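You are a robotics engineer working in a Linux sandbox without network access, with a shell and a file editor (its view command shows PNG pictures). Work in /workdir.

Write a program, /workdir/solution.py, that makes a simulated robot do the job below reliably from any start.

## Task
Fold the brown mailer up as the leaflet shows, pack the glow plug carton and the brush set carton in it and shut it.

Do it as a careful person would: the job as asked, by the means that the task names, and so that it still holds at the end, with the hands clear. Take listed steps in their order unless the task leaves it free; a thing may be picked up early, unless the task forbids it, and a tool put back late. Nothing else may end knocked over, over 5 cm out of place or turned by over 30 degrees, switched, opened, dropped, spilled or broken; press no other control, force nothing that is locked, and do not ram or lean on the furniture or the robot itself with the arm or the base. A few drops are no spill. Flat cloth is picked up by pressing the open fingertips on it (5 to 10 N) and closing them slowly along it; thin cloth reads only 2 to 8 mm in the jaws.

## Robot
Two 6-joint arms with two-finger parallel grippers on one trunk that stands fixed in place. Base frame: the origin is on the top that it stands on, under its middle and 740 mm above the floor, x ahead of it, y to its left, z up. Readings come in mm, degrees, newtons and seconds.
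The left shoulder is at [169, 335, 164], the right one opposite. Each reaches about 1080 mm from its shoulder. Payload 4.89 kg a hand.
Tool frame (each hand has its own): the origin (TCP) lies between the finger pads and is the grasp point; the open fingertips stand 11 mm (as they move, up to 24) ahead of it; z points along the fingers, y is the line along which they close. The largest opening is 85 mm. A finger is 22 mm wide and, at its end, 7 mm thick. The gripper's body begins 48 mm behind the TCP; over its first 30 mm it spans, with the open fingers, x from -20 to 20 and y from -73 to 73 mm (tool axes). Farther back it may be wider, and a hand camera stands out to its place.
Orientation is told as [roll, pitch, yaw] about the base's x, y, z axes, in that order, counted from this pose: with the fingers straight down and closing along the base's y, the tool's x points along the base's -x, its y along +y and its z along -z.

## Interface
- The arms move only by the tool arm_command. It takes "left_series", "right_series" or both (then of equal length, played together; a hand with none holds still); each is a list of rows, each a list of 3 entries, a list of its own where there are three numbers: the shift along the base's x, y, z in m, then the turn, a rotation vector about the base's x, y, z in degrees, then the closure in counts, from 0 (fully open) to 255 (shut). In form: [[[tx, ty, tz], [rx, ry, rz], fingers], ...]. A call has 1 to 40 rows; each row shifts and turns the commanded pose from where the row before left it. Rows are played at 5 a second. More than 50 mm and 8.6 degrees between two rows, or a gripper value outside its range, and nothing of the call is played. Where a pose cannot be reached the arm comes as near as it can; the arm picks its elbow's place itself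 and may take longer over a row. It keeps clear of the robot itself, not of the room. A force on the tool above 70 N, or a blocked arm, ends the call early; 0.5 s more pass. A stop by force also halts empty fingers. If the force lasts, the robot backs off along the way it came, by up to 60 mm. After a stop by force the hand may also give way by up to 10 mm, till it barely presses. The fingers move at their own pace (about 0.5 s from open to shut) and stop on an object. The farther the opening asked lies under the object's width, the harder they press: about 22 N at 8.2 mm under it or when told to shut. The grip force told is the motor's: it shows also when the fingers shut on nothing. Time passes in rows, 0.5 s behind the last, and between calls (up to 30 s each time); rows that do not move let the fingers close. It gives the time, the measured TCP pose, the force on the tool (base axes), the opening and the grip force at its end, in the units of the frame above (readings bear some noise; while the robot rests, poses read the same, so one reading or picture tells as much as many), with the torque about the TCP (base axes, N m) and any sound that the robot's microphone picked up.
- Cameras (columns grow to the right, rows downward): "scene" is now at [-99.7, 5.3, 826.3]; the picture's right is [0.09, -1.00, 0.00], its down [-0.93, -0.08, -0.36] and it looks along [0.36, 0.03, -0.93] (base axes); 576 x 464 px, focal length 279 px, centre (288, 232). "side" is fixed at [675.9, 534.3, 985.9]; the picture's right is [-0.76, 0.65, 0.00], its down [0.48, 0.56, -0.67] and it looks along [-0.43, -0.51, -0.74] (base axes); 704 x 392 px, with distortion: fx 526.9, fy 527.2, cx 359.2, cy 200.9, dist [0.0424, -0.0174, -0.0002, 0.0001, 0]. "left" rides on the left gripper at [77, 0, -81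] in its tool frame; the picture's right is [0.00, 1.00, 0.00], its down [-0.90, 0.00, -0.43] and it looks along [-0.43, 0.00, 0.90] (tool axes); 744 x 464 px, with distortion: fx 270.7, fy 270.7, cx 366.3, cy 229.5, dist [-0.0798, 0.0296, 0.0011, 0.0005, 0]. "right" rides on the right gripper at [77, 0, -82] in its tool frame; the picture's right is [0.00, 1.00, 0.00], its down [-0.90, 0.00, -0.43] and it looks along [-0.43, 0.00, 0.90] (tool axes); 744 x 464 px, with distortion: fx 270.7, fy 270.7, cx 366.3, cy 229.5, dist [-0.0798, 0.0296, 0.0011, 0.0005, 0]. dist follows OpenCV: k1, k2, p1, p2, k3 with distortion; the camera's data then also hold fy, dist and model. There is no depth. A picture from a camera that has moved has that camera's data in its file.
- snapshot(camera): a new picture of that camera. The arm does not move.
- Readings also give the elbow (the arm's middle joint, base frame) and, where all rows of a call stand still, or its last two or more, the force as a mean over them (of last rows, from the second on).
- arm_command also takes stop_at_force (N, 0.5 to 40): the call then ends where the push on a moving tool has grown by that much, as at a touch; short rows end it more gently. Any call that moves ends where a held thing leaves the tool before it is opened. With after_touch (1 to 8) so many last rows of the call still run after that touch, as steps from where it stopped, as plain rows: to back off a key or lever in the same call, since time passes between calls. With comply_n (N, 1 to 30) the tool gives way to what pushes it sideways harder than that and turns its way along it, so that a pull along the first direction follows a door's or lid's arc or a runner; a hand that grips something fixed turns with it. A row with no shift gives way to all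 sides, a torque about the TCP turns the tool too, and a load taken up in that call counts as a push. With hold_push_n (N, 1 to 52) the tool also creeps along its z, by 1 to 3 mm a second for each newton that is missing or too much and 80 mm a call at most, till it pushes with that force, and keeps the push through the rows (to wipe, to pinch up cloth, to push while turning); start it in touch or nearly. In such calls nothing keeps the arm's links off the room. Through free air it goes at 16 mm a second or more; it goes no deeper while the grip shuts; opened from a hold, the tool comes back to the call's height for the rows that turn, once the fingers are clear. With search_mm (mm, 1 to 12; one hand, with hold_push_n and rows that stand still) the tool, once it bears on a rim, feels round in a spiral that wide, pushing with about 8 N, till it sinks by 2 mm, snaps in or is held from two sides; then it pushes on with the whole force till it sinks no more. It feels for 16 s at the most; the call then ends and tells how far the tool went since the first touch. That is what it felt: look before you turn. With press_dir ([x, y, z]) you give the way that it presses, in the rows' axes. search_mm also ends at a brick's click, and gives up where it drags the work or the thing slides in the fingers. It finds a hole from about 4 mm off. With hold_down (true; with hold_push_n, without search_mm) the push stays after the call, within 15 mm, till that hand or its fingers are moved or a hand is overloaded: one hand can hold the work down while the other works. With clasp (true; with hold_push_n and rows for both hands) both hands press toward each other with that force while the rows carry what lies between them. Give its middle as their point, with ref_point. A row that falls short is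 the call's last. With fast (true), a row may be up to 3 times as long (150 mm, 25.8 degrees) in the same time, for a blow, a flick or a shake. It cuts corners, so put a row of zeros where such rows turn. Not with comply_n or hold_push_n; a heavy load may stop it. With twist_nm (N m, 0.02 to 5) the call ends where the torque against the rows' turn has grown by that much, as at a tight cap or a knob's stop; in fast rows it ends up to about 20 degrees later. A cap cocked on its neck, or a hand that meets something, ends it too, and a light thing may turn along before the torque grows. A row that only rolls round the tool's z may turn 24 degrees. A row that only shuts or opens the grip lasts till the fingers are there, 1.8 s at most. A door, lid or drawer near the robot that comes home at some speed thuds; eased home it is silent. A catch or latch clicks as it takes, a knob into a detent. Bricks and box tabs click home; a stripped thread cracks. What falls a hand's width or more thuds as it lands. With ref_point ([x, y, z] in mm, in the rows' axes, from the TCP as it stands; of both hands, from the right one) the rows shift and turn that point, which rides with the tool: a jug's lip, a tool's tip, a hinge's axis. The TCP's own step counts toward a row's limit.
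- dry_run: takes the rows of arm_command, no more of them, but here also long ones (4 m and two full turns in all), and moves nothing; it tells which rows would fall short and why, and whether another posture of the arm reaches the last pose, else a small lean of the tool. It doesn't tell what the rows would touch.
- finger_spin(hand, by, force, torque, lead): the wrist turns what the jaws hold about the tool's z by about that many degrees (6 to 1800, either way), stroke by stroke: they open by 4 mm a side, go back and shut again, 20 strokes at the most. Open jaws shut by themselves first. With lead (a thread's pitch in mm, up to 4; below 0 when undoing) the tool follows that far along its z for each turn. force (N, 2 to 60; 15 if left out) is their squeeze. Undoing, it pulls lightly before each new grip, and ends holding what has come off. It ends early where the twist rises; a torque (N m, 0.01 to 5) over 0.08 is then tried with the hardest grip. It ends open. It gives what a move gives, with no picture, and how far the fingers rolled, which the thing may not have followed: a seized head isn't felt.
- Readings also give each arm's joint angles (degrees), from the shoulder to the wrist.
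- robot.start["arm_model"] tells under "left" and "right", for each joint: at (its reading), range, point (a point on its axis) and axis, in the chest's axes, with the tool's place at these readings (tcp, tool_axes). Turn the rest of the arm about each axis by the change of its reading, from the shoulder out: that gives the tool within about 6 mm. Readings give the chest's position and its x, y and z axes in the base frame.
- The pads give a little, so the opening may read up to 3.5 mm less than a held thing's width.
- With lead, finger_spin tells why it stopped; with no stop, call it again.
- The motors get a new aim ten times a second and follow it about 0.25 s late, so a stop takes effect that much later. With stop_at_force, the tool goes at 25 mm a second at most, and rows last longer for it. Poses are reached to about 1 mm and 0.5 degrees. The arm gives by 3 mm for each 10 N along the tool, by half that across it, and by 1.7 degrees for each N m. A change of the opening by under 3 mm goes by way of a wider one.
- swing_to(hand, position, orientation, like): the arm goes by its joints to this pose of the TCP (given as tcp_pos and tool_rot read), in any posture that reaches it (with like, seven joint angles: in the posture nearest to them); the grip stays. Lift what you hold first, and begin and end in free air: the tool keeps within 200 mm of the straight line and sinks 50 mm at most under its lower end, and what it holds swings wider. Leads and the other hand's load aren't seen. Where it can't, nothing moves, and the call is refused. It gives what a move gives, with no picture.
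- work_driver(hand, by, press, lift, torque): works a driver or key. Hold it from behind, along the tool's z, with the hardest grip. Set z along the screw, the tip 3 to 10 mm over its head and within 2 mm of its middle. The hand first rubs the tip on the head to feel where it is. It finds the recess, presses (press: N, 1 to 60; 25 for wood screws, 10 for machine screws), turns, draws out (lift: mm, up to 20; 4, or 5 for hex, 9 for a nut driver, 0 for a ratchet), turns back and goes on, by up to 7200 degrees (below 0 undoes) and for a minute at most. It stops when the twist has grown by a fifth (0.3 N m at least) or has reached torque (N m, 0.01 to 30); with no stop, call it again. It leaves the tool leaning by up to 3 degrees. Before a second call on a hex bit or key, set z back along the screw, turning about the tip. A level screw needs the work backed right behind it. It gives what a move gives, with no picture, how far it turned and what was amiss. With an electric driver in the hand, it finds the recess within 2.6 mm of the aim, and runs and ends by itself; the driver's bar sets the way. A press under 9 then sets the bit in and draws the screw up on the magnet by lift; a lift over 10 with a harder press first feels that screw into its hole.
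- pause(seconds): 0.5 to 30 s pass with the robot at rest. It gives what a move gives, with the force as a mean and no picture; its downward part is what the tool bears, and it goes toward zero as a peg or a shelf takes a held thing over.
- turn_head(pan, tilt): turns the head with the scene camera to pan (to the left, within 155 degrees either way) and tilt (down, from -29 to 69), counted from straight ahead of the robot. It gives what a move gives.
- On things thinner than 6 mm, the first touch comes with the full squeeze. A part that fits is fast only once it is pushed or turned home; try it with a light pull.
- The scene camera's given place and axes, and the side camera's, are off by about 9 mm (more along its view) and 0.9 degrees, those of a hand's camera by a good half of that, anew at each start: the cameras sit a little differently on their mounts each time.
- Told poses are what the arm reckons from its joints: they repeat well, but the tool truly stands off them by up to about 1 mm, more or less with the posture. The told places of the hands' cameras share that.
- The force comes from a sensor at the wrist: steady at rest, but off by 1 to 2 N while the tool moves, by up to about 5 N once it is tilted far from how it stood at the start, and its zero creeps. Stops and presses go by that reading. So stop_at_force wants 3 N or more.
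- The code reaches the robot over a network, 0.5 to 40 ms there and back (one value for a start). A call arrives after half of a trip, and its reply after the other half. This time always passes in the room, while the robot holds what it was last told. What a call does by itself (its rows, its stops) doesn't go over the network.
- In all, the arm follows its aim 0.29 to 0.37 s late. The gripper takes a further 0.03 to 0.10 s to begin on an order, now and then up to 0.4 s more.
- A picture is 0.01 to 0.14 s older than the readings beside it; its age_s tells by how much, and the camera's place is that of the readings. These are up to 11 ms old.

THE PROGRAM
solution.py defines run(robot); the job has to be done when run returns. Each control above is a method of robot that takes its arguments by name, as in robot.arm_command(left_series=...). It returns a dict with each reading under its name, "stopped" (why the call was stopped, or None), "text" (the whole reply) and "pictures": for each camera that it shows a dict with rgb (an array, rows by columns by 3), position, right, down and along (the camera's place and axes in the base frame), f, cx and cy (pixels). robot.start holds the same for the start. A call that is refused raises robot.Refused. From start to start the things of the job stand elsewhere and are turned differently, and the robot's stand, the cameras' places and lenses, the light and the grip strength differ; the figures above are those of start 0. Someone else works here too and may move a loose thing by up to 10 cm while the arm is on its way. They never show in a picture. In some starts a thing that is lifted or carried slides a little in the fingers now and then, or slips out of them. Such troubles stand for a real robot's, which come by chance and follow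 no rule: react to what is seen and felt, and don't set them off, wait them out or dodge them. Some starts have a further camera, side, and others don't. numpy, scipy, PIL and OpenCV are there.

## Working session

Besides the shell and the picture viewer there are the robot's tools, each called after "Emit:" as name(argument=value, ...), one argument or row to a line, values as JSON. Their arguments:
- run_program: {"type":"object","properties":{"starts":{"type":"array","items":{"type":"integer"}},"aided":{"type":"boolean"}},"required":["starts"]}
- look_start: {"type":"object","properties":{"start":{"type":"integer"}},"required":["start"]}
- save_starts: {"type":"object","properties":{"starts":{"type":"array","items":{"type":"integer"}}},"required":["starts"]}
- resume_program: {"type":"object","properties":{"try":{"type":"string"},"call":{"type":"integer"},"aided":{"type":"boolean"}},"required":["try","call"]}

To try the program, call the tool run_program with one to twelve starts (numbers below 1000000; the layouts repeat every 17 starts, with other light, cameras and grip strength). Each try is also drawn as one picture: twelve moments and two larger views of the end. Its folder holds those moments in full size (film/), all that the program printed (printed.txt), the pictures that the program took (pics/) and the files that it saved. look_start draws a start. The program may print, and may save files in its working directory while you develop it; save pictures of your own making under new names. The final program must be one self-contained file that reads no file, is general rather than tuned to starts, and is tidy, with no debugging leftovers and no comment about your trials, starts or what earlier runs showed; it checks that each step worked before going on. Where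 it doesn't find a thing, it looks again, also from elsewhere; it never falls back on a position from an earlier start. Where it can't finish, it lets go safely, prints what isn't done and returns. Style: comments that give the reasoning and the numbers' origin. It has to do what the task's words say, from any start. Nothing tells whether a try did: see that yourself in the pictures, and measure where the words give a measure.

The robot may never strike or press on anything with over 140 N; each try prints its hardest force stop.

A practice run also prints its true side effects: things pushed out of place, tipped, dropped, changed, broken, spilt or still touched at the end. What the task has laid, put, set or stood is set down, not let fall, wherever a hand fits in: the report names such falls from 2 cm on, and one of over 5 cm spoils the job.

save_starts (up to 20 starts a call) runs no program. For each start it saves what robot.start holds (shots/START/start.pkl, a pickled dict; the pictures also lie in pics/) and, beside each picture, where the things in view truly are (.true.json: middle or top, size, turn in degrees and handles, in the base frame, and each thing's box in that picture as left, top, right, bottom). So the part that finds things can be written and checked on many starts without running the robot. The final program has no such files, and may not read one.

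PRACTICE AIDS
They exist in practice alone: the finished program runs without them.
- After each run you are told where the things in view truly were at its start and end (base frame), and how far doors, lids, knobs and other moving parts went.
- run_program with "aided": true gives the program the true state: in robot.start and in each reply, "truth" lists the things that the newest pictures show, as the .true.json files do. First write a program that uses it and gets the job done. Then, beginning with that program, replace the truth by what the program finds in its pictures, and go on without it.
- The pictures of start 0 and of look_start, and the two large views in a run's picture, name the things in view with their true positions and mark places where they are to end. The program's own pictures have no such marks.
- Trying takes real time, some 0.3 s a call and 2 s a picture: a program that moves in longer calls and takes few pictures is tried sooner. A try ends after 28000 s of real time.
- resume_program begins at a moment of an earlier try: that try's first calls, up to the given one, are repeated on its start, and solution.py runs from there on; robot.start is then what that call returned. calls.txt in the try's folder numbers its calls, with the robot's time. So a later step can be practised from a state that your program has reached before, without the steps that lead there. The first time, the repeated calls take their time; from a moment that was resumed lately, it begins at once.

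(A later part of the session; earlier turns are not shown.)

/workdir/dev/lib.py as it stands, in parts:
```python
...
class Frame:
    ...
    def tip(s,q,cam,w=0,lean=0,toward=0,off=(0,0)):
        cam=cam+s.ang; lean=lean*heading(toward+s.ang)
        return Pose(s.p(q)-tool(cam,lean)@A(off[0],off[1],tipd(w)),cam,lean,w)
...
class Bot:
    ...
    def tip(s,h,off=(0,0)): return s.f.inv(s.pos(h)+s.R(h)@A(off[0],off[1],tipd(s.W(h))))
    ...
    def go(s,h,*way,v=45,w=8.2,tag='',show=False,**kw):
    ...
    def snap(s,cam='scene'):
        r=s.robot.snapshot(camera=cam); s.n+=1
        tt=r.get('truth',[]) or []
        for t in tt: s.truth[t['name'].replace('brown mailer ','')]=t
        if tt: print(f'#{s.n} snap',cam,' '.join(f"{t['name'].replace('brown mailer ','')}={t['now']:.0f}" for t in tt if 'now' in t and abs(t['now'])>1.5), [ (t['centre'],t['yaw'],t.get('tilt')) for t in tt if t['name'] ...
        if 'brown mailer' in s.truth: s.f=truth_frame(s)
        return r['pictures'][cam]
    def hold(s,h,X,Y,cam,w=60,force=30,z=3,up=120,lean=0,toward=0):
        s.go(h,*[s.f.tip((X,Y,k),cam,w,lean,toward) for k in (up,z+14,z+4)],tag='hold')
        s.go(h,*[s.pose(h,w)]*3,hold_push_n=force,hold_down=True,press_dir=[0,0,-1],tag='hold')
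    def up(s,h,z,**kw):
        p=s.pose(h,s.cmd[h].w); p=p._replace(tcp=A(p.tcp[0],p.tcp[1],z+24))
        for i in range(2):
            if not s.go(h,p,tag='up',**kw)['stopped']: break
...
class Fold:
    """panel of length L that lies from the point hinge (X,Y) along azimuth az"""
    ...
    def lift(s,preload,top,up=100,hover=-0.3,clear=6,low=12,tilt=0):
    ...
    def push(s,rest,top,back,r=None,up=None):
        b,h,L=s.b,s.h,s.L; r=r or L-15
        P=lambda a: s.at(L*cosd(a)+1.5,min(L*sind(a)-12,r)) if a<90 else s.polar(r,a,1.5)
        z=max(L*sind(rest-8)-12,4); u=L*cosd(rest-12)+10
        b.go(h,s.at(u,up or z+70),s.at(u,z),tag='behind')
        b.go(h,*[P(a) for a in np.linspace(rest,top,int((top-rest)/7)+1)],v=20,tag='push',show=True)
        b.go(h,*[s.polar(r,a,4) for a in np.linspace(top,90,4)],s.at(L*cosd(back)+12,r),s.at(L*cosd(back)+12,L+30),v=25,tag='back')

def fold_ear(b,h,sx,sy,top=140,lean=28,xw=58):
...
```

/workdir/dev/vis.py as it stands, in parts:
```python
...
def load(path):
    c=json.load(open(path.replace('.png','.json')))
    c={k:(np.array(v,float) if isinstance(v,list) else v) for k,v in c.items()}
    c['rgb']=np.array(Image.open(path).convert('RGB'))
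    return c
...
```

```bash
cd /workdir; ls; ls runs; cat dev/lib.py; cat solution.py
```

```text
dev
pics
runs
shots
solution.py
start0
002_start10
003_start10
004_start2
005_start1
006_start1
007_start1
008_start1
009_start1
010_start1
011_start1
012_start12
013_start12
014_start12
015_start12
016_start12
017_start12
018_start12
019_start12
020_start12
021_start12
022_start12
023_start12
import numpy as np, time
from collections import namedtuple
from scipy.spatial.transform import Rotation as Rot
np.set_printoptions(precision=1,suppress=True,linewidth=200)
A=lambda *a: np.array(a,float)
Z=A(0,0,1); H=('left','right'); SIDE={'left':1,'right':-1}; OTHER={'left':'right','right':'left'}
sind=lambda a: np.sin(np.radians(a)); cosd=lambda a: np.cos(np.radians(a))
atand=lambda y,x: np.degrees(np.arctan2(y,x))
wrap=lambda a: (a+180)%360-180
heading=lambda a: A(cosd(a),sind(a),0)
def unit(v): v=np.asarray(v,float); return v/np.linalg.norm(v)
def rot(ax,deg): return Rot.from_rotvec(unit(ax)*deg,degrees=True).as_matrix()
def tipd(w): return np.sqrt(57.15**2-(max(w,0)/2-5.6)**2)-33.25
def counts(w): return int(round(np.clip(255*(1-w/85.2),0,255)))
def tool(cam,lean):
    """cam: azimuth of the camera; lean: horizontal vector, degrees"""
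    return Rot.from_rotvec(np.cross(Z,lean),degrees=True).as_matrix()@np.stack([heading(cam),heading(cam-90),-Z],1)
Pose=namedtuple('Pose','tcp cam lean w')
def untool(R):
    up=-R[:,2]; h=np.hypot(up[0],up[1]); lean=A(up[0],up[1],0)*(atand(h,up[2])/h if h>1e-9 else 0)
    x=Rot.from_rotvec(-np.cross(Z,lean),degrees=True).apply(R[:,0]); return atand(x[1],x[0]),lean
def ik(h,p):
    m=A(1,-SIDE[h],1); R=tool(p.cam,p.lean); tz=R[:,2]*m; tx=R[:,0]*m
    B=A(60,-420,164); W=p.tcp*m-242*tz; d=W-B; r=np.hypot(d[0],d[1])
    j1=atand(d[1],d[0])-np.degrees(np.arcsin(min(1,134/r))); u=heading(j1); a=heading(j1+90)
    v=unit(np.cross(tz,a)); w2=W-100*v; w1=w2-127*a; x,z=(w1-B)@u,(w1-B)[2]
    j4=np.degrees(np.arccos(np.clip((x*x+z*z-425**2-392**2)/(2*425*392),-1,1)))
    j2=atand(x,z)-atand(392*sind(j4),425+392*cosd(j4)); j5=j2+j4-atand(-v[2],v@u)
    j7=atand(np.cross(-v,tx)@tz,-v@tx); E=B+425*(sind(j2)*u+cosd(j2)*Z); T=p.tcp*m; ty=np.cross(tz,tx); hw=max(p.w,0)/2
    caps={'base':(B-164*Z,B,70),'shoulder':(B,B+150*a,60),'upper':(B+138*a,E+138*a,52),'elbow':(E,E+150*a,58),'fore':(E+7*a,w1,42),
          'w1':(w1-10*a,w2,42),'w2':(w2-15*v,W,42),'w3':(W-15*tz,T-100*tz,42),'knuckle':(T-62*tz-(42+hw/4)*ty,T-62*tz+(42+hw/4)*ty,20),
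          'cam':(T-90*tz+77*tx-10*ty,T-90*tz+77*tx+10*ty,20),'f1':(T+hw*ty+10*tz,T+(hw+15)*ty-35*tz,13),'f2':(T-hw*ty+10*tz,T-(hw+15)*ty-35*tz,13)}
    return A(j1,j2,j4,j5,np.degrees(np.arccos(-tz@a)),j7),{k:(c[0]*m,c[1]*m,c[2]) for k,c in caps.items()}
MAST={'foot':(A(0,0,0),A(0,0,50),45),'bracket':(A(-60,0,85),A(25,0,85),30),'pole':(A(-10,0,100),A(-100,0,800),22)}
def gap(c1,c2):
    t=np.linspace(0,1,12)[:,None]; best=(1e9,'')
    for n1,(a,b,r) in c1.items():
        P=a+t*(b-a)
        for n2,(c,d,s) in c2.items():
            k=np.clip((P-c)@(d-c)/((d-c)@(d-c)),0,1)[:,None]; g=np.linalg.norm(P-c-k*(d-c),axis=1).min()-r-s
            if g<best[0]: best=(round(g),n1+'-'+n2)
    return best
def leaflet_caps(t):
    f=Frame(t['centre'][0],t['centre'][1],t['yaw']+90)
    return {'leaflet%d'%i:(f.p((-96+193*k,-205,265*k)),f.p((-96+193*k,205,265*k)),5) for i,k in enumerate(np.linspace(0,1,12))}
class Frame:
    def __init__(s,x,y,ang): s.o=A(x,y,0); s.ang=ang; s.M=rot(Z,ang)
    def p(s,q): return s.o+s.M@np.asarray(q,float)
    def inv(s,P): return s.M.T@(np.asarray(P,float)-s.o)
    def tip(s,q,cam,w=0,lean=0,toward=0,off=(0,0)):
        cam=cam+s.ang; lean=lean*heading(toward+s.ang)
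        return Pose(s.p(q)-tool(cam,lean)@A(off[0],off[1],tipd(w)),cam,lean,w)
def truth_frame(b):
    t=b.truth['brown mailer']; return Frame(t['centre'][0],t['centre'][1],t['yaw']+90)
class Bot:
    def __init__(s,robot):
        s.robot=robot; s.r=robot.start; s.cmd={}; s.n=0; s.t0=time.time(); s.f=Frame(0,0,0)
        s.truth={}; s.upd(); s.log=open('log.txt','w'); s.fresh={h:True for h in H}
        if 'brown mailer' in s.truth: s.f=truth_frame(s)
        for h in H: s.cmd[h]=s.pose(h,0 if s.W(h)<3 or s.r[h+'_finger_force']>5 else s.W(h))
    def upd(s):
        for t in s.r.get('truth',[]) or []: s.truth[t['name'].replace('brown mailer ','')]=t
    def pos(s,h): return np.array(s.r[h+'_tcp_pos'],float)
    def R(s,h): return Rot.from_euler('xyz',s.r[h+'_tool_rot'],degrees=True).as_matrix()@np.diag([-1.,1,-1])
    def F(s,h): return np.array(s.r[h+'_force'],float)
    def W(s,h): return s.r[h+'_gripper_width']
    def pose(s,h,w): return Pose(s.pos(h),*untool(s.R(h)),w)
    def tip(s,h,off=(0,0)): return s.f.inv(s.pos(h)+s.R(h)@A(off[0],off[1],tipd(s.W(h))))
    def rows(s,h,way,v,w):
        def unwrapped(p):
            j1=-SIDE[h]*ik(h,p)[0][0]; return p._replace(cam=j1+(p.cam-j1)%360)
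        p=unwrapped(s.cmd[h]); out=[]; path=[]
        for q in map(unwrapped,way):
            n=int(max(1,np.ceil(np.linalg.norm(q.tcp-p.tcp)/v-1e-6),np.ceil(np.hypot(q.cam-p.cam,np.linalg.norm(q.lean-p.lean))/w-1e-6)))
            a=p
            for i in range(1,n+1):
                c=Pose(*[x+(y-x)*i/n for x,y in zip(p[:3],q[:3])],q.w)
                rv=Rot.from_matrix(tool(c.cam,c.lean)@tool(a.cam,a.lean).T).as_rotvec(degrees=True)
                out.append([((c.tcp-a.tcp)/1000).tolist(),rv.tolist(),counts(q.w)]); path.append(c); a=c
            p=q
        return out,path
    def go(s,h,*way,v=45,w=8.2,tag='',show=False,**kw):
        if s.fresh[h] or np.linalg.norm(s.F(h))<2: s.cmd[h]=s.pose(h,s.cmd[h].w)
        rows,path=s.rows(h,way,v,w)
        o=ik(OTHER[h],s.pose(OTHER[h],s.W(OTHER[h])))[1]; K=[ik(h,p) for p in path]
        g=min(gap(k[1],{**o,**MAST,**(leaflet_caps(s.truth['leaflet']) if 'leaflet' in s.truth else {})}) for k in K[::-3]); el=max(k[0][2] for k in K); j7=max(abs(k[0][5]) for k in K)
        for i in range(0,len(rows),40):
            s.r=s.robot.arm_command(**{h+'_series':rows[i:i+40]},**kw); s.n+=1
            if s.r['stopped']: break
        s.upd(); s.cmd[h]=path[-1]; ex=s.extra()
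        s.fresh[h]=bool(s.r['stopped']) or 'hold_push_n' in kw or 'out of reach' in ex; s.fresh[OTHER[h]]=True
        line=f"#{s.n} {s.r['time']:.0f}s {tag} {h[0]} tip{s.tip(h)} e{s.f.M.T@(s.pos(h)-path[-1].tcp)} F{s.f.M.T@s.F(h)} w{s.W(h)} gap{g} el{el:.0f} j7 {j7:.0f} {ex}"
        print(line,file=s.log,flush=True)
        if show or (ex and 'touch' not in ex and 'left the tool' not in ex): print(line)
        if 'passed its limit' in ex or 'blocked' in ex: s.snap(); raise Exception('abort')
        return s.r
    def extra(s):
        return ' | '.join(l.replace('the force on the tool changed by as much as was asked; the commanded pose now lies on the row\'s line, as far along as the tool got','touch').replace('; the commanded pose is now the measured one','') for l in s.r['text'].split('\n') if not l.startswith(('time','left_','right_','chest','head pan','left joints','right joints','truth','stops so')))[:200]
    def snap(s,cam='scene'):
        r=s.robot.snapshot(camera=cam); s.n+=1
        tt=r.get('truth',[]) or []
        for t in tt: s.truth[t['name'].replace('brown mailer ','')]=t
        if tt: print(f'#{s.n} snap',cam,' '.join(f"{t['name'].replace('brown mailer ','')}={t['now']:.0f}" for t in tt if 'now' in t and abs(t['now'])>1.5), [ (t['centre'],t['yaw'],t.get('tilt')) for t in tt if t['name']=='brown mailer'])
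        if 'brown mailer' in s.truth: s.f=truth_frame(s)
        return r['pictures'][cam]
    def hold(s,h,X,Y,cam,w=60,force=30,z=3,up=120,lean=0,toward=0):
        s.go(h,*[s.f.tip((X,Y,k),cam,w,lean,toward) for k in (up,z+14,z+4)],tag='hold')
        s.go(h,*[s.pose(h,w)]*3,hold_push_n=force,hold_down=True,press_dir=[0,0,-1],tag='hold')
    def up(s,h,z,**kw):
        p=s.pose(h,s.cmd[h].w); p=p._replace(tcp=A(p.tcp[0],p.tcp[1],z+24))
        for i in range(2):
            if not s.go(h,p,tag='up',**kw)['stopped']: break
    def slide(s,h,X,Y,z,cam,goal,up=120,w=50):
        f=s.f
        s.go(h,f.tip((X,Y,up),cam,w),f.tip((X,Y,z+50),cam,w),tag='over')
        s.go(h,f.tip((X,Y,z+4),cam,w),stop_at_force=5,tag='down')
        s.go(h,s.cmd[h]._replace(w=0),tag='pinch',show=True)
        n=int(abs(goal.ang-f.ang)/10)+1; z=s.tip(h)[2]
        s.go(h,*[Frame(*(f.o+(goal.o-f.o)*t)[:2],f.ang+(goal.ang-f.ang)*t).tip((X,Y,z),cam) for t in np.linspace(0,1,n+1)[1:]],v=20,w=5,tag='slide',show=True)
        s.f=goal
        s.go(h,s.cmd[h]._replace(w=w),tag='open'); s.up(h,up)

class Fold:
    """panel of length L that lies from the point hinge (X,Y) along azimuth az"""
    def __init__(s,b,h,hinge,az,L,cam_out=False):
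        s.b,s.h,s.L=b,h,L; s.o=A(hinge[0],hinge[1],1.5); s.e=heading(az)
        s.az=az; s.lean=0; s.cam=az if cam_out else az+180; s.off=(-11 if cam_out else 11,0)
    def at(s,u,z): return s.b.f.tip(s.o+u*s.e+z*Z,s.cam,0,s.lean,s.az,off=s.off)
    def polar(s,r,a,n=0): return s.at(r*cosd(a)+n*sind(a),r*sind(a)-n*cosd(a))
    def u(s): return (s.b.tip(s.h,s.off)-s.o)@s.e
    def lift(s,preload,top,up=100,hover=-0.3,clear=6,low=12,tilt=0):
        b,h,L=s.b,s.h,s.L
        b.go(h,s.at(L+clear,up),s.at(L+clear,low),tag='over')
        b.go(h,s.at(L+clear,-6),stop_at_force=3,v=4,tag='table')
        s.o[2]=b.tip(h)[2]+1.5; z0=-1.5+hover
        b.go(h,s.at(L+clear,z0),s.at(L-8,z0),stop_at_force=4,v=2,tag='edge')
        u=s.u(); print('edge off %.1f z0 %.1f'%(u-L,s.o[2]-1.5)); s.o+=(u-L)*s.e
        b.go(h,s.at(L-preload,z0-0.5),v=4,tag='preload',show=True)
        way=[]
        for a in [3,7,12,18]+list(np.linspace(25,top,int((top-25)/7.5)+1)):
            s.lean=tilt*a/top; way.append(s.polar(L-preload,a,1.5))
        b.go(h,*way,tag='lift',show=True)
        if np.linalg.norm(b.F(h))<1: b.snap(); raise Exception('slipped')
        b.go(h,s.polar(L+6,top,1.5),s.polar(L+25,top,1.5),tag='release')
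    def push(s,rest,top,back,r=None,up=None):
        b,h,L=s.b,s.h,s.L; r=r or L-15
        P=lambda a: s.at(L*cosd(a)+1.5,min(L*sind(a)-12,r)) if a<90 else s.polar(r,a,1.5)
        z=max(L*sind(rest-8)-12,4); u=L*cosd(rest-12)+10
        b.go(h,s.at(u,up or z+70),s.at(u,z),tag='behind')
        b.go(h,*[P(a) for a in np.linspace(rest,top,int((top-rest)/7)+1)],v=20,tag='push',show=True)
        b.go(h,*[s.polar(r,a,4) for a in np.linspace(top,90,4)],s.at(L*cosd(back)+12,r),s.at(L*cosd(back)+12,L+30),v=25,tag='back')

def fold_ear(b,h,sx,sy,top=140,lean=28,xw=58):
    f=b.f; T=lambda X,Y,z: f.tip((sx*X,sy*Y,z),sy*90,0,lean,sy*90)
    along=lambda X,Y,z,d: T(X,Y+d*sind(lean),z+d*cosd(lean))
    x0=xw+32
    b.go(h,T(x0,165,110),T(x0,150,24),T(x0,128,24),tag='ear0')
    way=[T(xw-38*sind(a),87+38*cosd(a),24) for a in np.arange(-15,top-17,12)]
    b.go(h,*way,v=15,tag='ear',show=True)
    b.go(h,T(14,90,24),T(8,125,24),T(8,150,110),v=25,tag='ear2')

def roll(b,h,sy,rest=35,X=-10,lean=0,cam=180):
    f=b.f; w=42
    def T(Y,z,w=w): return f.tip((X,sy*(Y+w/2+3.5),z),cam,w,lean,180)   # Y: middle of the inner fingertip
    L=135
    b.go(h,T(90+L*cosd(rest-12)+15,150),T(90+L*cosd(rest-12)+15,L*sind(rest-8)-12),tag='behind')
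    way=[T(90.5+L*cosd(a)+7,min(L*sind(a)-12,108)) for a in np.arange(rest,91,11)]
    b.go(h,*way,v=20,tag='raise',show=True); b.snap('side')
    way=[T(87-36*sind(a)+5*cosd(a),67+36*cosd(a)+3*sind(a)) for a in np.arange(0,91,15)]
    b.go(h,*way,v=20,tag='over',show=True); b.snap('side')
    b.go(h,T(51.5,55),T(53,40),T(56,28),v=8,tag='down',show=True); b.snap('side')
    way=[f.tip((X,sy*(96-k/2),28),cam,k,lean,180) for k in (34,28,22,17)]
    b.go(h,*way,tag='close',show=True); b.snap('side')
    b.go(h,*[f.tip((X,sy*87.5,28),cam,0,lean,180)]*3,tag='pinch',show=True); b.snap('side')
    b.go(h,*[f.tip((X,sy*87.5,30),cam,25,lean,180)]*2,f.tip((X-120*sind(lean),sy*87.5,150),cam,25,lean,180),tag='off',show=True)

class Fake:
    class Refused(Exception): pass
    def __init__(s,frame,poses,leaflet=None):
        s.p={h:[p.tcp.copy(),tool(p.cam,p.lean),p.w] for h,p in poses.items()}; s.t=0
        s.start=s.read(); s.start['truth']=[dict(name='brown mailer',centre=list(frame.o),yaw=frame.ang-90)]+([dict(name='leaflet',centre=leaflet[:2],yaw=leaflet[2])] if leaflet else [])
    def read(s):
        r=dict(stopped=None,text='',time=s.t,pictures={c:None for c in('scene','side','left','right')})
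        for h,(p,R,w) in s.p.items():
            r.update({h+'_tcp_pos':p.copy(),h+'_tool_rot':Rot.from_matrix(R@np.diag([-1.,1,-1])).as_euler('xyz',degrees=True),h+'_force':[0,0,1.5],h+'_gripper_width':round(w),h+'_finger_force':0})
        return r
    def snapshot(s,camera): return s.read()
    def arm_command(s,left_series=None,right_series=None,**kw):
        for h,rows in (('left',left_series),('right',right_series)):
            for d,rv,c in rows or []:
                P=s.p[h]; P[0]=P[0]+1000*np.array(d); P[1]=Rot.from_rotvec(rv,degrees=True).as_matrix()@P[1]; P[2]=85.2*(1-c/255); s.t+=.2
            if rows and 'stop_at_force' in kw: P[0]=P[0]-6*unit(d)
        return s.read()
import sys; sys.path.insert(0,'/workdir/dev')
from lib import *
def run(robot):
    b=Bot(robot); b.snap(); f=b.f
    b.go('right',f.tip((-120,-100,150),-90))
    b.hold('left',20,5,90,w=30,up=230)
    t=Fold(b,'right',(-54,-40),180,65,True)
    t.lift(7,70,tilt=15)
    b.up('left',150)
    b.hold('left',0,195,90,w=70,up=150)
    t=Fold(b,'right',(-54,-45),180,65); t.cam=-90; t.off=(0,-7)
    t.push(30,160,80)
    b.snap('side')
    b.up('left',150)
    b.snap('scene')
    b.hold('right',-10,-50,180,w=50,up=150)
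    fold_ear(b,'left',-1,1,lean=10,xw=56)
    b.snap('scene')
    fold_ear(b,'left',1,1,xw=66)
    b.snap('scene')
    b.snap('left')
```

```bash
cd /workdir; cat dev/dry.py; cat dev/vis.py; cat dev/plan_view.py; ls runs/023*; cat runs/023*/log.txt; tail -20 runs/023*/calls.txt
```

```text
"""python3 dev/dry.py x y ang : plays solution.py without physics, prints tight spots"""
import sys,os,runpy,io,contextlib,re
sys.path.insert(0,'/workdir/dev'); os.chdir('/tmp')
import lib; from lib import *
x,y,a=map(float,sys.argv[1:4])
lib.Bot.snap=lambda s,cam=None: None
rb=Fake(Frame(x,y,a),{'left':Pose(A(300,200,260),90,A(0,0,0),0),'right':Pose(A(300,-200,260),-90,A(0,0,0),0)},(571,148,-87))
with contextlib.redirect_stdout(io.StringIO()): runpy.run_path('/workdir/solution.py')['run'](rb)
for l in open('log.txt'):
    g,el,j7=map(int,re.search(r"gap\((-?\d+).* el(\d+) j7 (\d+)",l).groups())
    if g<12 or el>153 or j7>165: print(re.sub(r' e\[.*?\] F\[.*?\]','',l.strip()))
print('end',rb.t)
import numpy as np, json, cv2
from PIL import Image
def load(path):
    c=json.load(open(path.replace('.png','.json')))
    c={k:(np.array(v,float) if isinstance(v,list) else v) for k,v in c.items()}
    c['rgb']=np.array(Image.open(path).convert('RGB'))
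    return c
def project(c,P):
    d=np.asarray(P,float)-c['position']
    z=d@c['along']; x=d@c['right']/z; y=d@c['down']/z
    if 'dist' in c:
        k1,k2,p1,p2,k3=c['dist']; r2=x*x+y*y; s=1+k1*r2+k2*r2*r2+k3*r2**3
        x,y=x*s+2*p1*x*y+p2*(r2+2*x*x), y*s+p1*(r2+2*y*y)+2*p2*x*y
    return np.stack([c['cx']+c['f']*x,c['cy']+c.get('fy',c['f'])*y],-1)
def ortho(c,o,ang,xr,yr,res,z):
    X,Y=np.meshgrid(np.arange(xr[0],xr[1],res),np.arange(yr[1],yr[0],-res))
    a=np.radians(ang)
    P=np.stack([o[0]+X*np.cos(a)-Y*np.sin(a),o[1]+X*np.sin(a)+Y*np.cos(a),0*X+z],-1)
    uv=project(c,P).astype(np.float32)
    return cv2.remap(c['rgb'],uv[...,0],uv[...,1],cv2.INTER_CUBIC)
import json,glob,numpy as np,cv2
from PIL import Image
half=[(-119,0),(-119,87),(-116.5,87),(-115,113),(-101,137.5),(-57.5,137.5),(-55.5,137.5),(-55.5,155.5),(-51.5,162),(-49,226),(49,226),(51.5,162),(55.5,155.5),(55.5,137.5),(101,137.5),(115,113),(117,87),(122,80),(125,95),(136,114),(165,135),(198,135),(217,80),(224,80),(224,74.5),(270,74.5),(282,60),(282,0)]
out=np.array(half+[(x,-y) for x,y in half[::-1]])
def things(s):
    d={}
    for f in glob.glob(f'shots/{s}/pics/*.true.json'):
        for t in json.load(open(f))['things']: d[t['name']]=t
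    return d
def R(a): a=np.radians(a); return np.array([[np.cos(a),-np.sin(a)],[np.sin(a),np.cos(a)]])
if __name__=='__main__':
  tiles=[]
  for s in [2,3,7,9,10,12,14,0,1,4,5,6,8,11,13,15,16]:
    im=np.full((330,400,3),255,np.uint8)
    P=lambda p: np.stack([200-p[...,1]/3,230-p[...,0]/3],-1).round().astype(np.int32)
    for x in range(-200,700,100): cv2.line(im,tuple(P(np.array([x,600.]))),tuple(P(np.array([x,-600.]))),(230,230,230))
    for n,t in things(s).items():
        if 'size' not in t or 'centre' not in t: continue
        c=np.array(t['centre'][:2])
        if n=='brown mailer': cv2.polylines(im,[P(c+out@R(t['yaw']+90).T)],True,(160,100,30),1)
        else:
            q=np.array([(1,1),(1,-1),(-1,-1),(-1,1)])*np.array(t['size'][:2])/2
            col=(220,180,0) if 'glow' in n else (0,0,255) if 'brush set' in n else (0,0,0)
            cv2.polylines(im,[P(c+q@R(t['yaw']).T)],True,col,1)
            if col==(0,0,0): cv2.putText(im,n[:9],tuple(P(c)-[20,0]),0,0.35,col)
    for c,r in (((0,0),45),((60,420),75),((60,-420),75)): cv2.circle(im,tuple(P(np.array(c,float))),r//3,(255,0,0))
    cv2.putText(im,str(s),(5,20),0,0.7,(0,0,0)); cv2.rectangle(im,(0,0),(399,329),(0,0,0))
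    tiles.append(im)
  tiles+= [tiles[0]*0]*3
  Image.fromarray(np.vstack([np.hstack(tiles[i:i+5]) for i in range(0,20,5)])).save('pics/plans.png')
calls.txt
film
film.png
log.txt
pics
printed.txt
solution.py
#2 107s  r tip[-120.5 -100.2  149.9] e[-0.6 -0.2 -0.1] F[ 0.  -0.2 -0.2] w0.0 gap(132, 'knuckle-pole') el141 j7 51 
#3 110s hold l tip[20.6  5.4  7.8] e[0.6 0.3 0.8] F[-0.6 -0.3  0.3] w30.4 gap(80, 'knuckle-w3') el122 j7 43 
#4 112s hold l tip[21.   5.5  3. ] e[ 0.4  0.2 -4.9] F[-1.8  6.8 28.5] w31.6 gap(82, 'w3-knuckle') el114 j7 37 
#5 116s over r tip[-136.3  -39.5   13.7] e[-0.3  0.5  0.2] F[ 0.1 -0.3  0.3] w0.0 gap(68, 'w3-knuckle') el152 j7 53 
#6 118s table r tip[-135.6  -39.7    0.6] e[0.4 0.3 5.1] F[ 0.  -0.8  1.5] w0.0 gap(62, 'w3-knuckle') el153 j7 53 stopped in row 5 (right hand): touch
#7 119s edge r tip[-130.7  -40.5    0.7] e[-8.5 -0.5  0.4] F[-0.1 -0.4  0.4] w0.0 gap(51, 'w3-knuckle') el153 j7 53 stopped in row 6 (right hand): touch
#8 120s preload r tip[-128.9  -40.8    0.6] e[-5.  -0.8  0.8] F[-0.1 -0.3  0.8] w0.0 gap(52, 'w3-knuckle') el153 j7 51 stopped in row 2 (left hand): the force on the tool passed its limit at 70 N (the readings are from after the stop)
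40 78.5 s arm_command
41 82.1 s arm_command
42 87.8 s arm_command
43 91.0 s arm_command
44 91.0 s snapshot
45 92.1 s arm_command
46 93.8 s arm_command
47 98.7 s arm_command
48 101.5 s arm_command
49 104.0 s arm_command
50 104.0 s snapshot
51 104.0 s snapshot
52 107.2 s arm_command
53 110.3 s arm_command
54 112.4 s arm_command
55 115.7 s arm_command
56 117.5 s arm_command
57 119.2 s arm_command
58 120.5 s arm_command
59 120.5 s snapshot
```

```bash
cd /workdir; ls pics; ls start0/pics; cat start0/pics/000_scene.true.json 2>/dev/null | head -50; python3 - <<'E'
import json
d=json.load(open('shots/12/pics/000_scene.true.json'))
for t in d['things']: print(t)
E
```

```text
m0.png
m1.png
plans.png
t.png
wing.png
000_left.json
000_left.png
000_right.json
000_right.png
000_scene.json
000_scene.png
000_side.json
000_side.png
{'name': 'brown mailer', 'centre': [168.0, 50.0, 2.0], 'size': [181.0, 108.0, 3.0], 'yaw': -101.0, 'tilt': 0, 'foot_top_z': [0.0, 3.0], 'box': [246, 208, 307, 251]}
{'name': 'glow plug carton', 'centre': [295.0, 311.0, 9.0], 'size': [110.0, 52.0, 18.0], 'yaw': -126.0, 'tilt': 0, 'foot_top_z': [0.0, 18.0], 'box': [187, 175, 221, 205]}
{'name': 'brown mailer inside', 'top': [172.0, 50.0, 3.0], 'size': [137.0, 81.0], 'yaw': -101.0}
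{'name': 'brush set carton', 'centre': [22.0, -226.0, 10.0], 'size': [78.0, 48.0, 19.0], 'yaw': -38.0, 'tilt': 0, 'foot_top_z': [0.0, 19.0], 'box': [349, 263, 375, 292]}
{'name': 'leaflet', 'centre': [571.0, 148.0, 133.0], 'size': [420.0, 193.0, 265.0], 'yaw': -87.0, 'tilt': 0, 'foot_top_z': [0.0, 265.0], 'box': [178, 49, 322, 149]}
{'name': 'pen pot', 'centre': [710.0, 500.0, 49.0], 'size': [80.0, 80.0, 98.0], 'yaw': -90.0, 'tilt': 0, 'foot_top_z': [0.0, 98.0], 'box': [157, 65, 184, 103]}
{'name': 'brown mailer tuck flap', 'centre': [416.0, 2.0, 2.0], 'handles': [[437.0, -2.0, 2.0]], 'moves': 'turns', 'axis': [-0.19, -0.98, 0.0], 'pivot': [388.0, 8.0, 2.0], 'now': -0.0, 'shut_open': [90.0, 0.0], 'box': [273, 155, 316, 176]}
{'name': 'brown mailer lid', 'centre': [337.0, 18.0, 2.0], 'moves': 'turns', 'axis': [-0.19, -0.98, 0.0], 'pivot': [285.0, 28.0, 2.0], 'now': -0.0, 'shut_open': [90.0, 0.0], 'box': [264, 167, 315, 202]}
{'name': 'brown mailer right lid wing', 'centre': [317.0, -84.0, 2.0], 'handles': [[323.0, -109.0, 2.0]], 'moves': 'turns', 'axis': [-0.98, 0.19, 0.0], 'pivot': [320.0, -60.0, 2.0], 'now': 0.0, 'shut_open': [90.0, 0.0], 'box': [309, 178, 329, 202]}
{'name': 'brown mailer left lid wing', 'centre': [356.0, 119.0, 2.0], 'handles': [[371.0, 141.0, 2.0]], 'moves': 'turns', 'axis': [0.98, -0.19, 0.0], 'pivot': [350.0, 96.0, 2.0], 'now': 0.0, 'shut_open': [90.0, 0.0], 'box': [252, 168, 271, 192]}
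{'name': 'brown mailer left inner wall', 'centre': [206.0, 241.0, 2.0], 'handles': [[210.0, 265.0, 2.0]], 'moves': 'turns', 'axis': [0.98, -0.19, 0.0], 'pivot': [199.0, 210.0, 2.0], 'now': 0.0, 'shut_open': [90.0, 0.0], 'box': [209, 201, 235, 232]}
{'name': 'notebook', 'centre': [660.0, -320.0, 7.0], 'size': [155.0, 210.0, 13.0], 'yaw': -102.0, 'tilt': 0, 'foot_top_z': [0.0, 13.0], 'box': [357, 89, 405, 141]}
```

View /workdir/runs/023_start12/film.png

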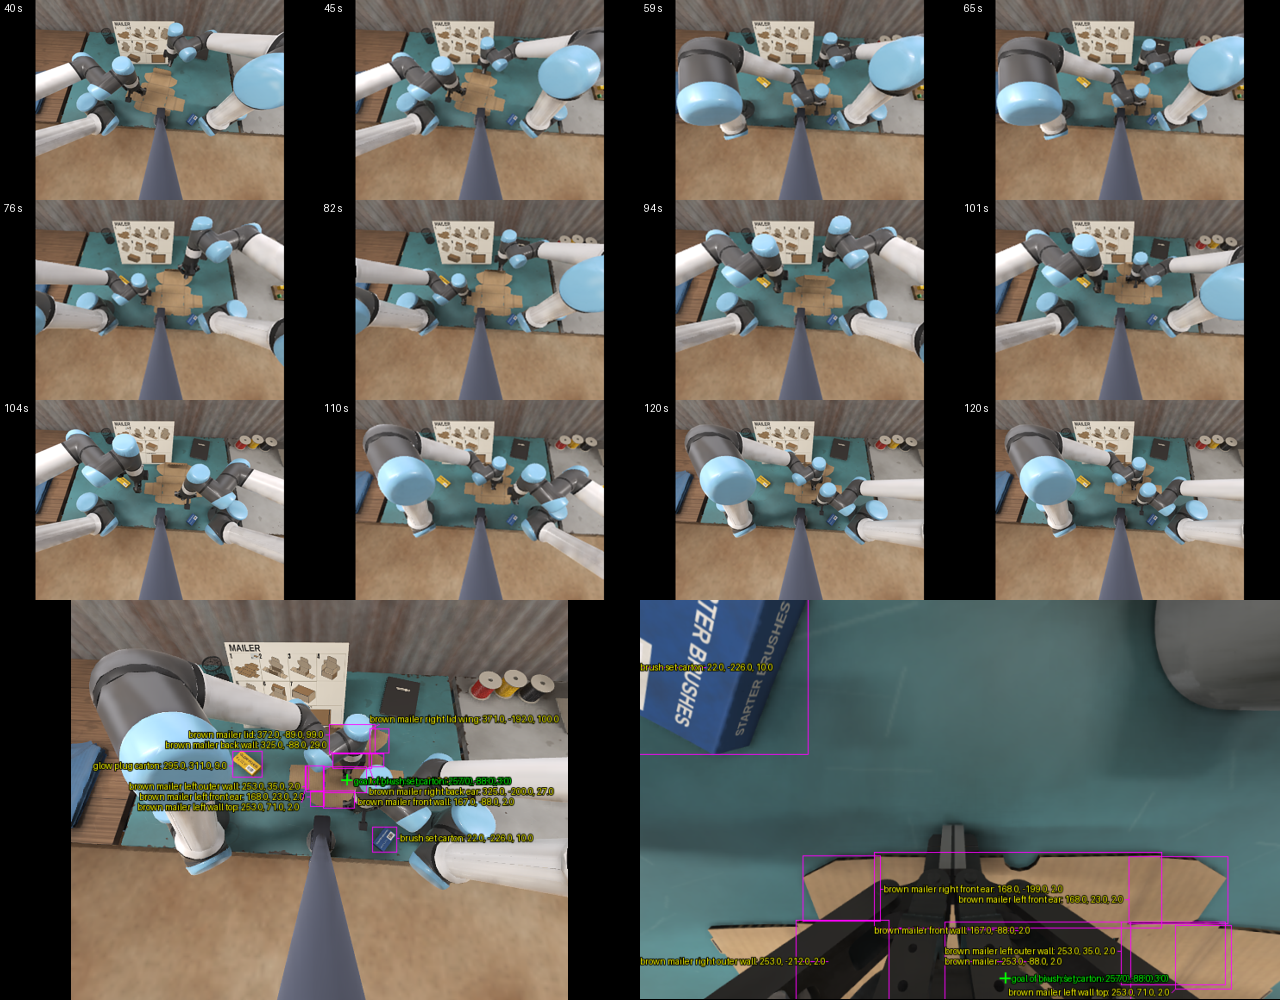

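```bash
cd /workdir; cat > solution.py <<'E'
import sys; sys.path.insert(0,'/workdir/dev')
from lib import *
def run(robot):
    b=Bot(robot); b.snap(); f=b.f
    b.go('right',f.tip((-120,-100,150),-90))
    b.hold('left',12,-15,20,w=70,up=230)
    t=Fold(b,'right',(-54,-40),180,65,True)
    t.lift(6,70,tilt=15)
    b.up('left',150)
    b.snap('scene')
    b.hold('left',0,195,90,w=70,up=150)
    t=Fold(b,'right',(-54,-45),180,65); t.cam=-90; t.off=(0,-7)
    t.push(30,160,80)
    b.snap('side')
    b.up('left',150)
    b.snap('scene')
E
python3 dev/dry.py 251 -88 0
```

```text
end 25.59999999999994
```

Emit:
resume_program(
  try="022_start12",
  call=50,
  aided=true,
)

```text
start 12: the program ran to its end; ended at 146 s after 22 calls; force stops 0; side effects: none; picture: runs/024_start12/film.png
truly, at the start (base frame, mm): brown mailer middle [168.0, 50.0, 2.0], turned -101.0 degrees; glow plug carton middle [295.0, 311.0, 9.0], turned -126.0 degrees; brown mailer inside top [172.0, 50.0, 3.0], turned -101.0 degrees; brush set carton middle [22.0, -226.0, 10.0], turned -38.0 degrees; leaflet middle [571.0, 148.0, 133.0], turned -87.0 degrees; pen pot middle [710.0, 500.0, 49.0], turned -90.0 degrees; brown mailer tuck flap middle [416.0, 2.0, 2.0], turned to -0.0 degrees (shut 90.0, open 0.0); brown mailer lid middle [337.0, 18.0, 2.0], turned to -0.0 degrees (shut 90.0, open 0.0); brown mailer right lid wing middle [317.0, -84.0, 2.0], turned to 0.0 degrees (shut 90.0, open 0.0); brown mailer left lid wing middle [356.0, 119.0, 2.0], turned to 0.0 degrees (shut 90.0, open 0.0); brown mailer left inner wall middle [206.0, 241.0, 2.0], turned to 0.0 degrees (shut 90.0, open 0.0); notebook middle [660.0, -320.0, 7.0], turned -102.0 degrees
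truly, at the end (base frame, mm): brown mailer middle [259.0, -89.0, 2.0], turned -89.0 degrees; glow plug carton middle [295.0, 311.0, 9.0], turned -126.0 degrees; brown mailer inside top [263.0, -89.0, 3.0], turned -89.0 degrees; brush set carton middle [22.0, -226.0, 10.0], turned -38.0 degrees; brown mailer front wall middle [196.0, -90.0, 32.0], turned to 73.7 degrees (shut 90.0, open 0.0); brown mailer right front ear middle [198.0, -202.0, 31.0], turned to -1.6 degrees (shut 90.0, open 0.0); brown mailer left lid wing middle [376.0, 17.0, 99.0], turned to 0.4 degrees (shut 90.0, open 0.0); brown mailer right outer wall middle [261.0, -212.0, 2.0], turned to 0.0 degrees (shut 90.0, open 0.0); brown mailer left inner wall middle [255.0, 106.0, 2.0], turned to 0.5 degrees (shut 90.0, open 0.0); brown mailer left wall top middle [256.0, 70.0, 2.0], turned to -0.5 degrees (shut 90.0, open 0.0); brown mailer left front ear middle [193.0, 21.0, 31.0], turned to -1.6 degrees (shut 90.0, open 0.0); brown mailer left back ear middle [329.0, 24.0, 27.0], turned to -1.1 degrees (shut 90.0, open 0.0); brown mailer left outer wall middle [257.0, 34.0, 2.0], turned to -0.0 degrees (shut 90.0, open 0.0); brown mailer right wall top middle [262.0, -248.0, 2.0], turned to 0.1 degrees (shut 90.0, open 0.0); brown mailer back wall middle [331.0, -88.0, 29.0], turned to 55.8 degrees (shut 90.0, open 0.0); brown mailer right back ear middle [333.0, -199.0, 27.0], turned to -1.1 degrees (shut 90.0, open 0.0)
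truly, parts that move: brown mailer tuck flap turns from 90 (shut) to 0 (open) degrees: -0 at the start, -0 to 79.8 on the way, 77.3 at the end; brown mailer lid turns from 90 (shut) to 0 (open) degrees: -0 at the start, -0 to 1.7 on the way, 1.1 at the end; brown mailer right lid wing turns from 90 (shut) to 0 (open) degrees: 0 at the start, 0 to 0.2 on the way, 0.2 at the end; brown mailer left lid wing turns from 90 (shut) to 0 (open) degrees: 0 at the start, 0 to 0.4 on the way, 0.4 at the end; brown mailer left inner wall turns from 90 (shut) to 0 (open) degrees: 0 at the start, 0 to 0.6 on the way, 0.5 at the end; brown mailer front wall turns from 90 (shut) to 0 (open) degrees: 0.1 at the start, 0 to 143.7 on the way, 73.7 at the end; brown mailer right front ear turns from 90 (shut) to 0 (open) degrees: 0.2 at the start, -10 to 0.2 on the way, -1.6 at the end; brown mailer right outer wall turns from 90 (shut) to 0 (open) degrees: 0 at the start, 0 to 0.1 on the way, 0 at the end
#1 snap scene back wall=56 tuck flap=80 lid=2 [([251.0, -88.0, 2.0], -90.0, 0)]
edge off 1.2 z0 0.6
#8 121s preload r tip[-129.   -40.     0.6] e[-3.7  0.1  0.8] F[-12.9  -0.9   5.4] w0.0 gap(43, 'w3-w2') el153 j7 51 
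#9 124s lift r tip[-88.9 -40.   53.6] e[-1.4  0.1 -0.6] F[-4.1 -0.6 -0.3] w0.0 gap(48, 'w3-w2') el152 j7 55 
#13 snap scene front wall=30 tuck flap=77 back wall=56 [([254.0, -89.0, 2.0], -90.0, 0)]
#17 142s push r tip[-15.5 -44.7  29.4] e[-1.1  0.4  9.4] F[-11.7  -5.5  29. ] w0.0 gap(102, 'knuckle-bracket') el151 j7 55 
#19 snap side front wall=74 left front ear=-2 right front ear=-2 back wall=56 [([259.0, -89.0, 2.0], -89.0, 0)]
#22 snap scene front wall=74 right front ear=-2 left front ear=-2 back wall=56 [([259.0, -89.0, 2.0], -89.0, 0)]
```

```bash
cd /workdir; tail -3 runs/024*/calls.txt; cat > solution.py <<'E'
import sys; sys.path.insert(0,'/workdir/dev')
from lib import *
def run(robot):
    b=Bot(robot); b.snap(); f=b.f
    b.hold('right',-10,-45,180,w=50,up=200)
    fold_ear(b,'left',-1,1,lean=10,xw=60)
    b.snap('scene')
    fold_ear(b,'left',1,1,xw=68)
    b.snap('scene')
    b.snap('left')
E
python3 dev/dry.py 259 -89 0; cat runs/024*/log.txt | tail -5
```

```text
70 145.0 s arm_command
71 146.3 s arm_command
72 146.3 s snapshot
end 14.999999999999979
#16 137s behind r tip[-133.1  -45.6   14.8] e[-0.2 -0.6  0.9] F[0.1 0.  0.7] w0.0 gap(95, 'knuckle-bracket') el152 j7 50 
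#17 142s push r tip[-15.5 -44.7  29.4] e[-1.1  0.4  9.4] F[-11.7  -5.5  29. ] w0.0 gap(102, 'knuckle-bracket') el151 j7 55 
#18 144s back r tip[-83.8 -44.9  96.5] e[ 0.4  0.2 -0. ] F[-0.4 -0.3 -0.3] w0.0 gap(139, 'knuckle-bracket') el147 j7 55 
#20 145s up l tip[ -1.8 195.   24.4] e[  -1.5    0.9 -134.7] F[-0.1  0.3  1.3] w72.8 gap(161, 'knuckle-bracket') el140 j7 53 stopped in row 3 (left hand): the held thing left the tool
#21 146s up l tip[ -0.5 194.4 157.4] e[-0.2  0.4 -0.8] F[-0.4  0.3  0. ] w70.0 gap(169, 'w3-w2') el138 j7 53 
```

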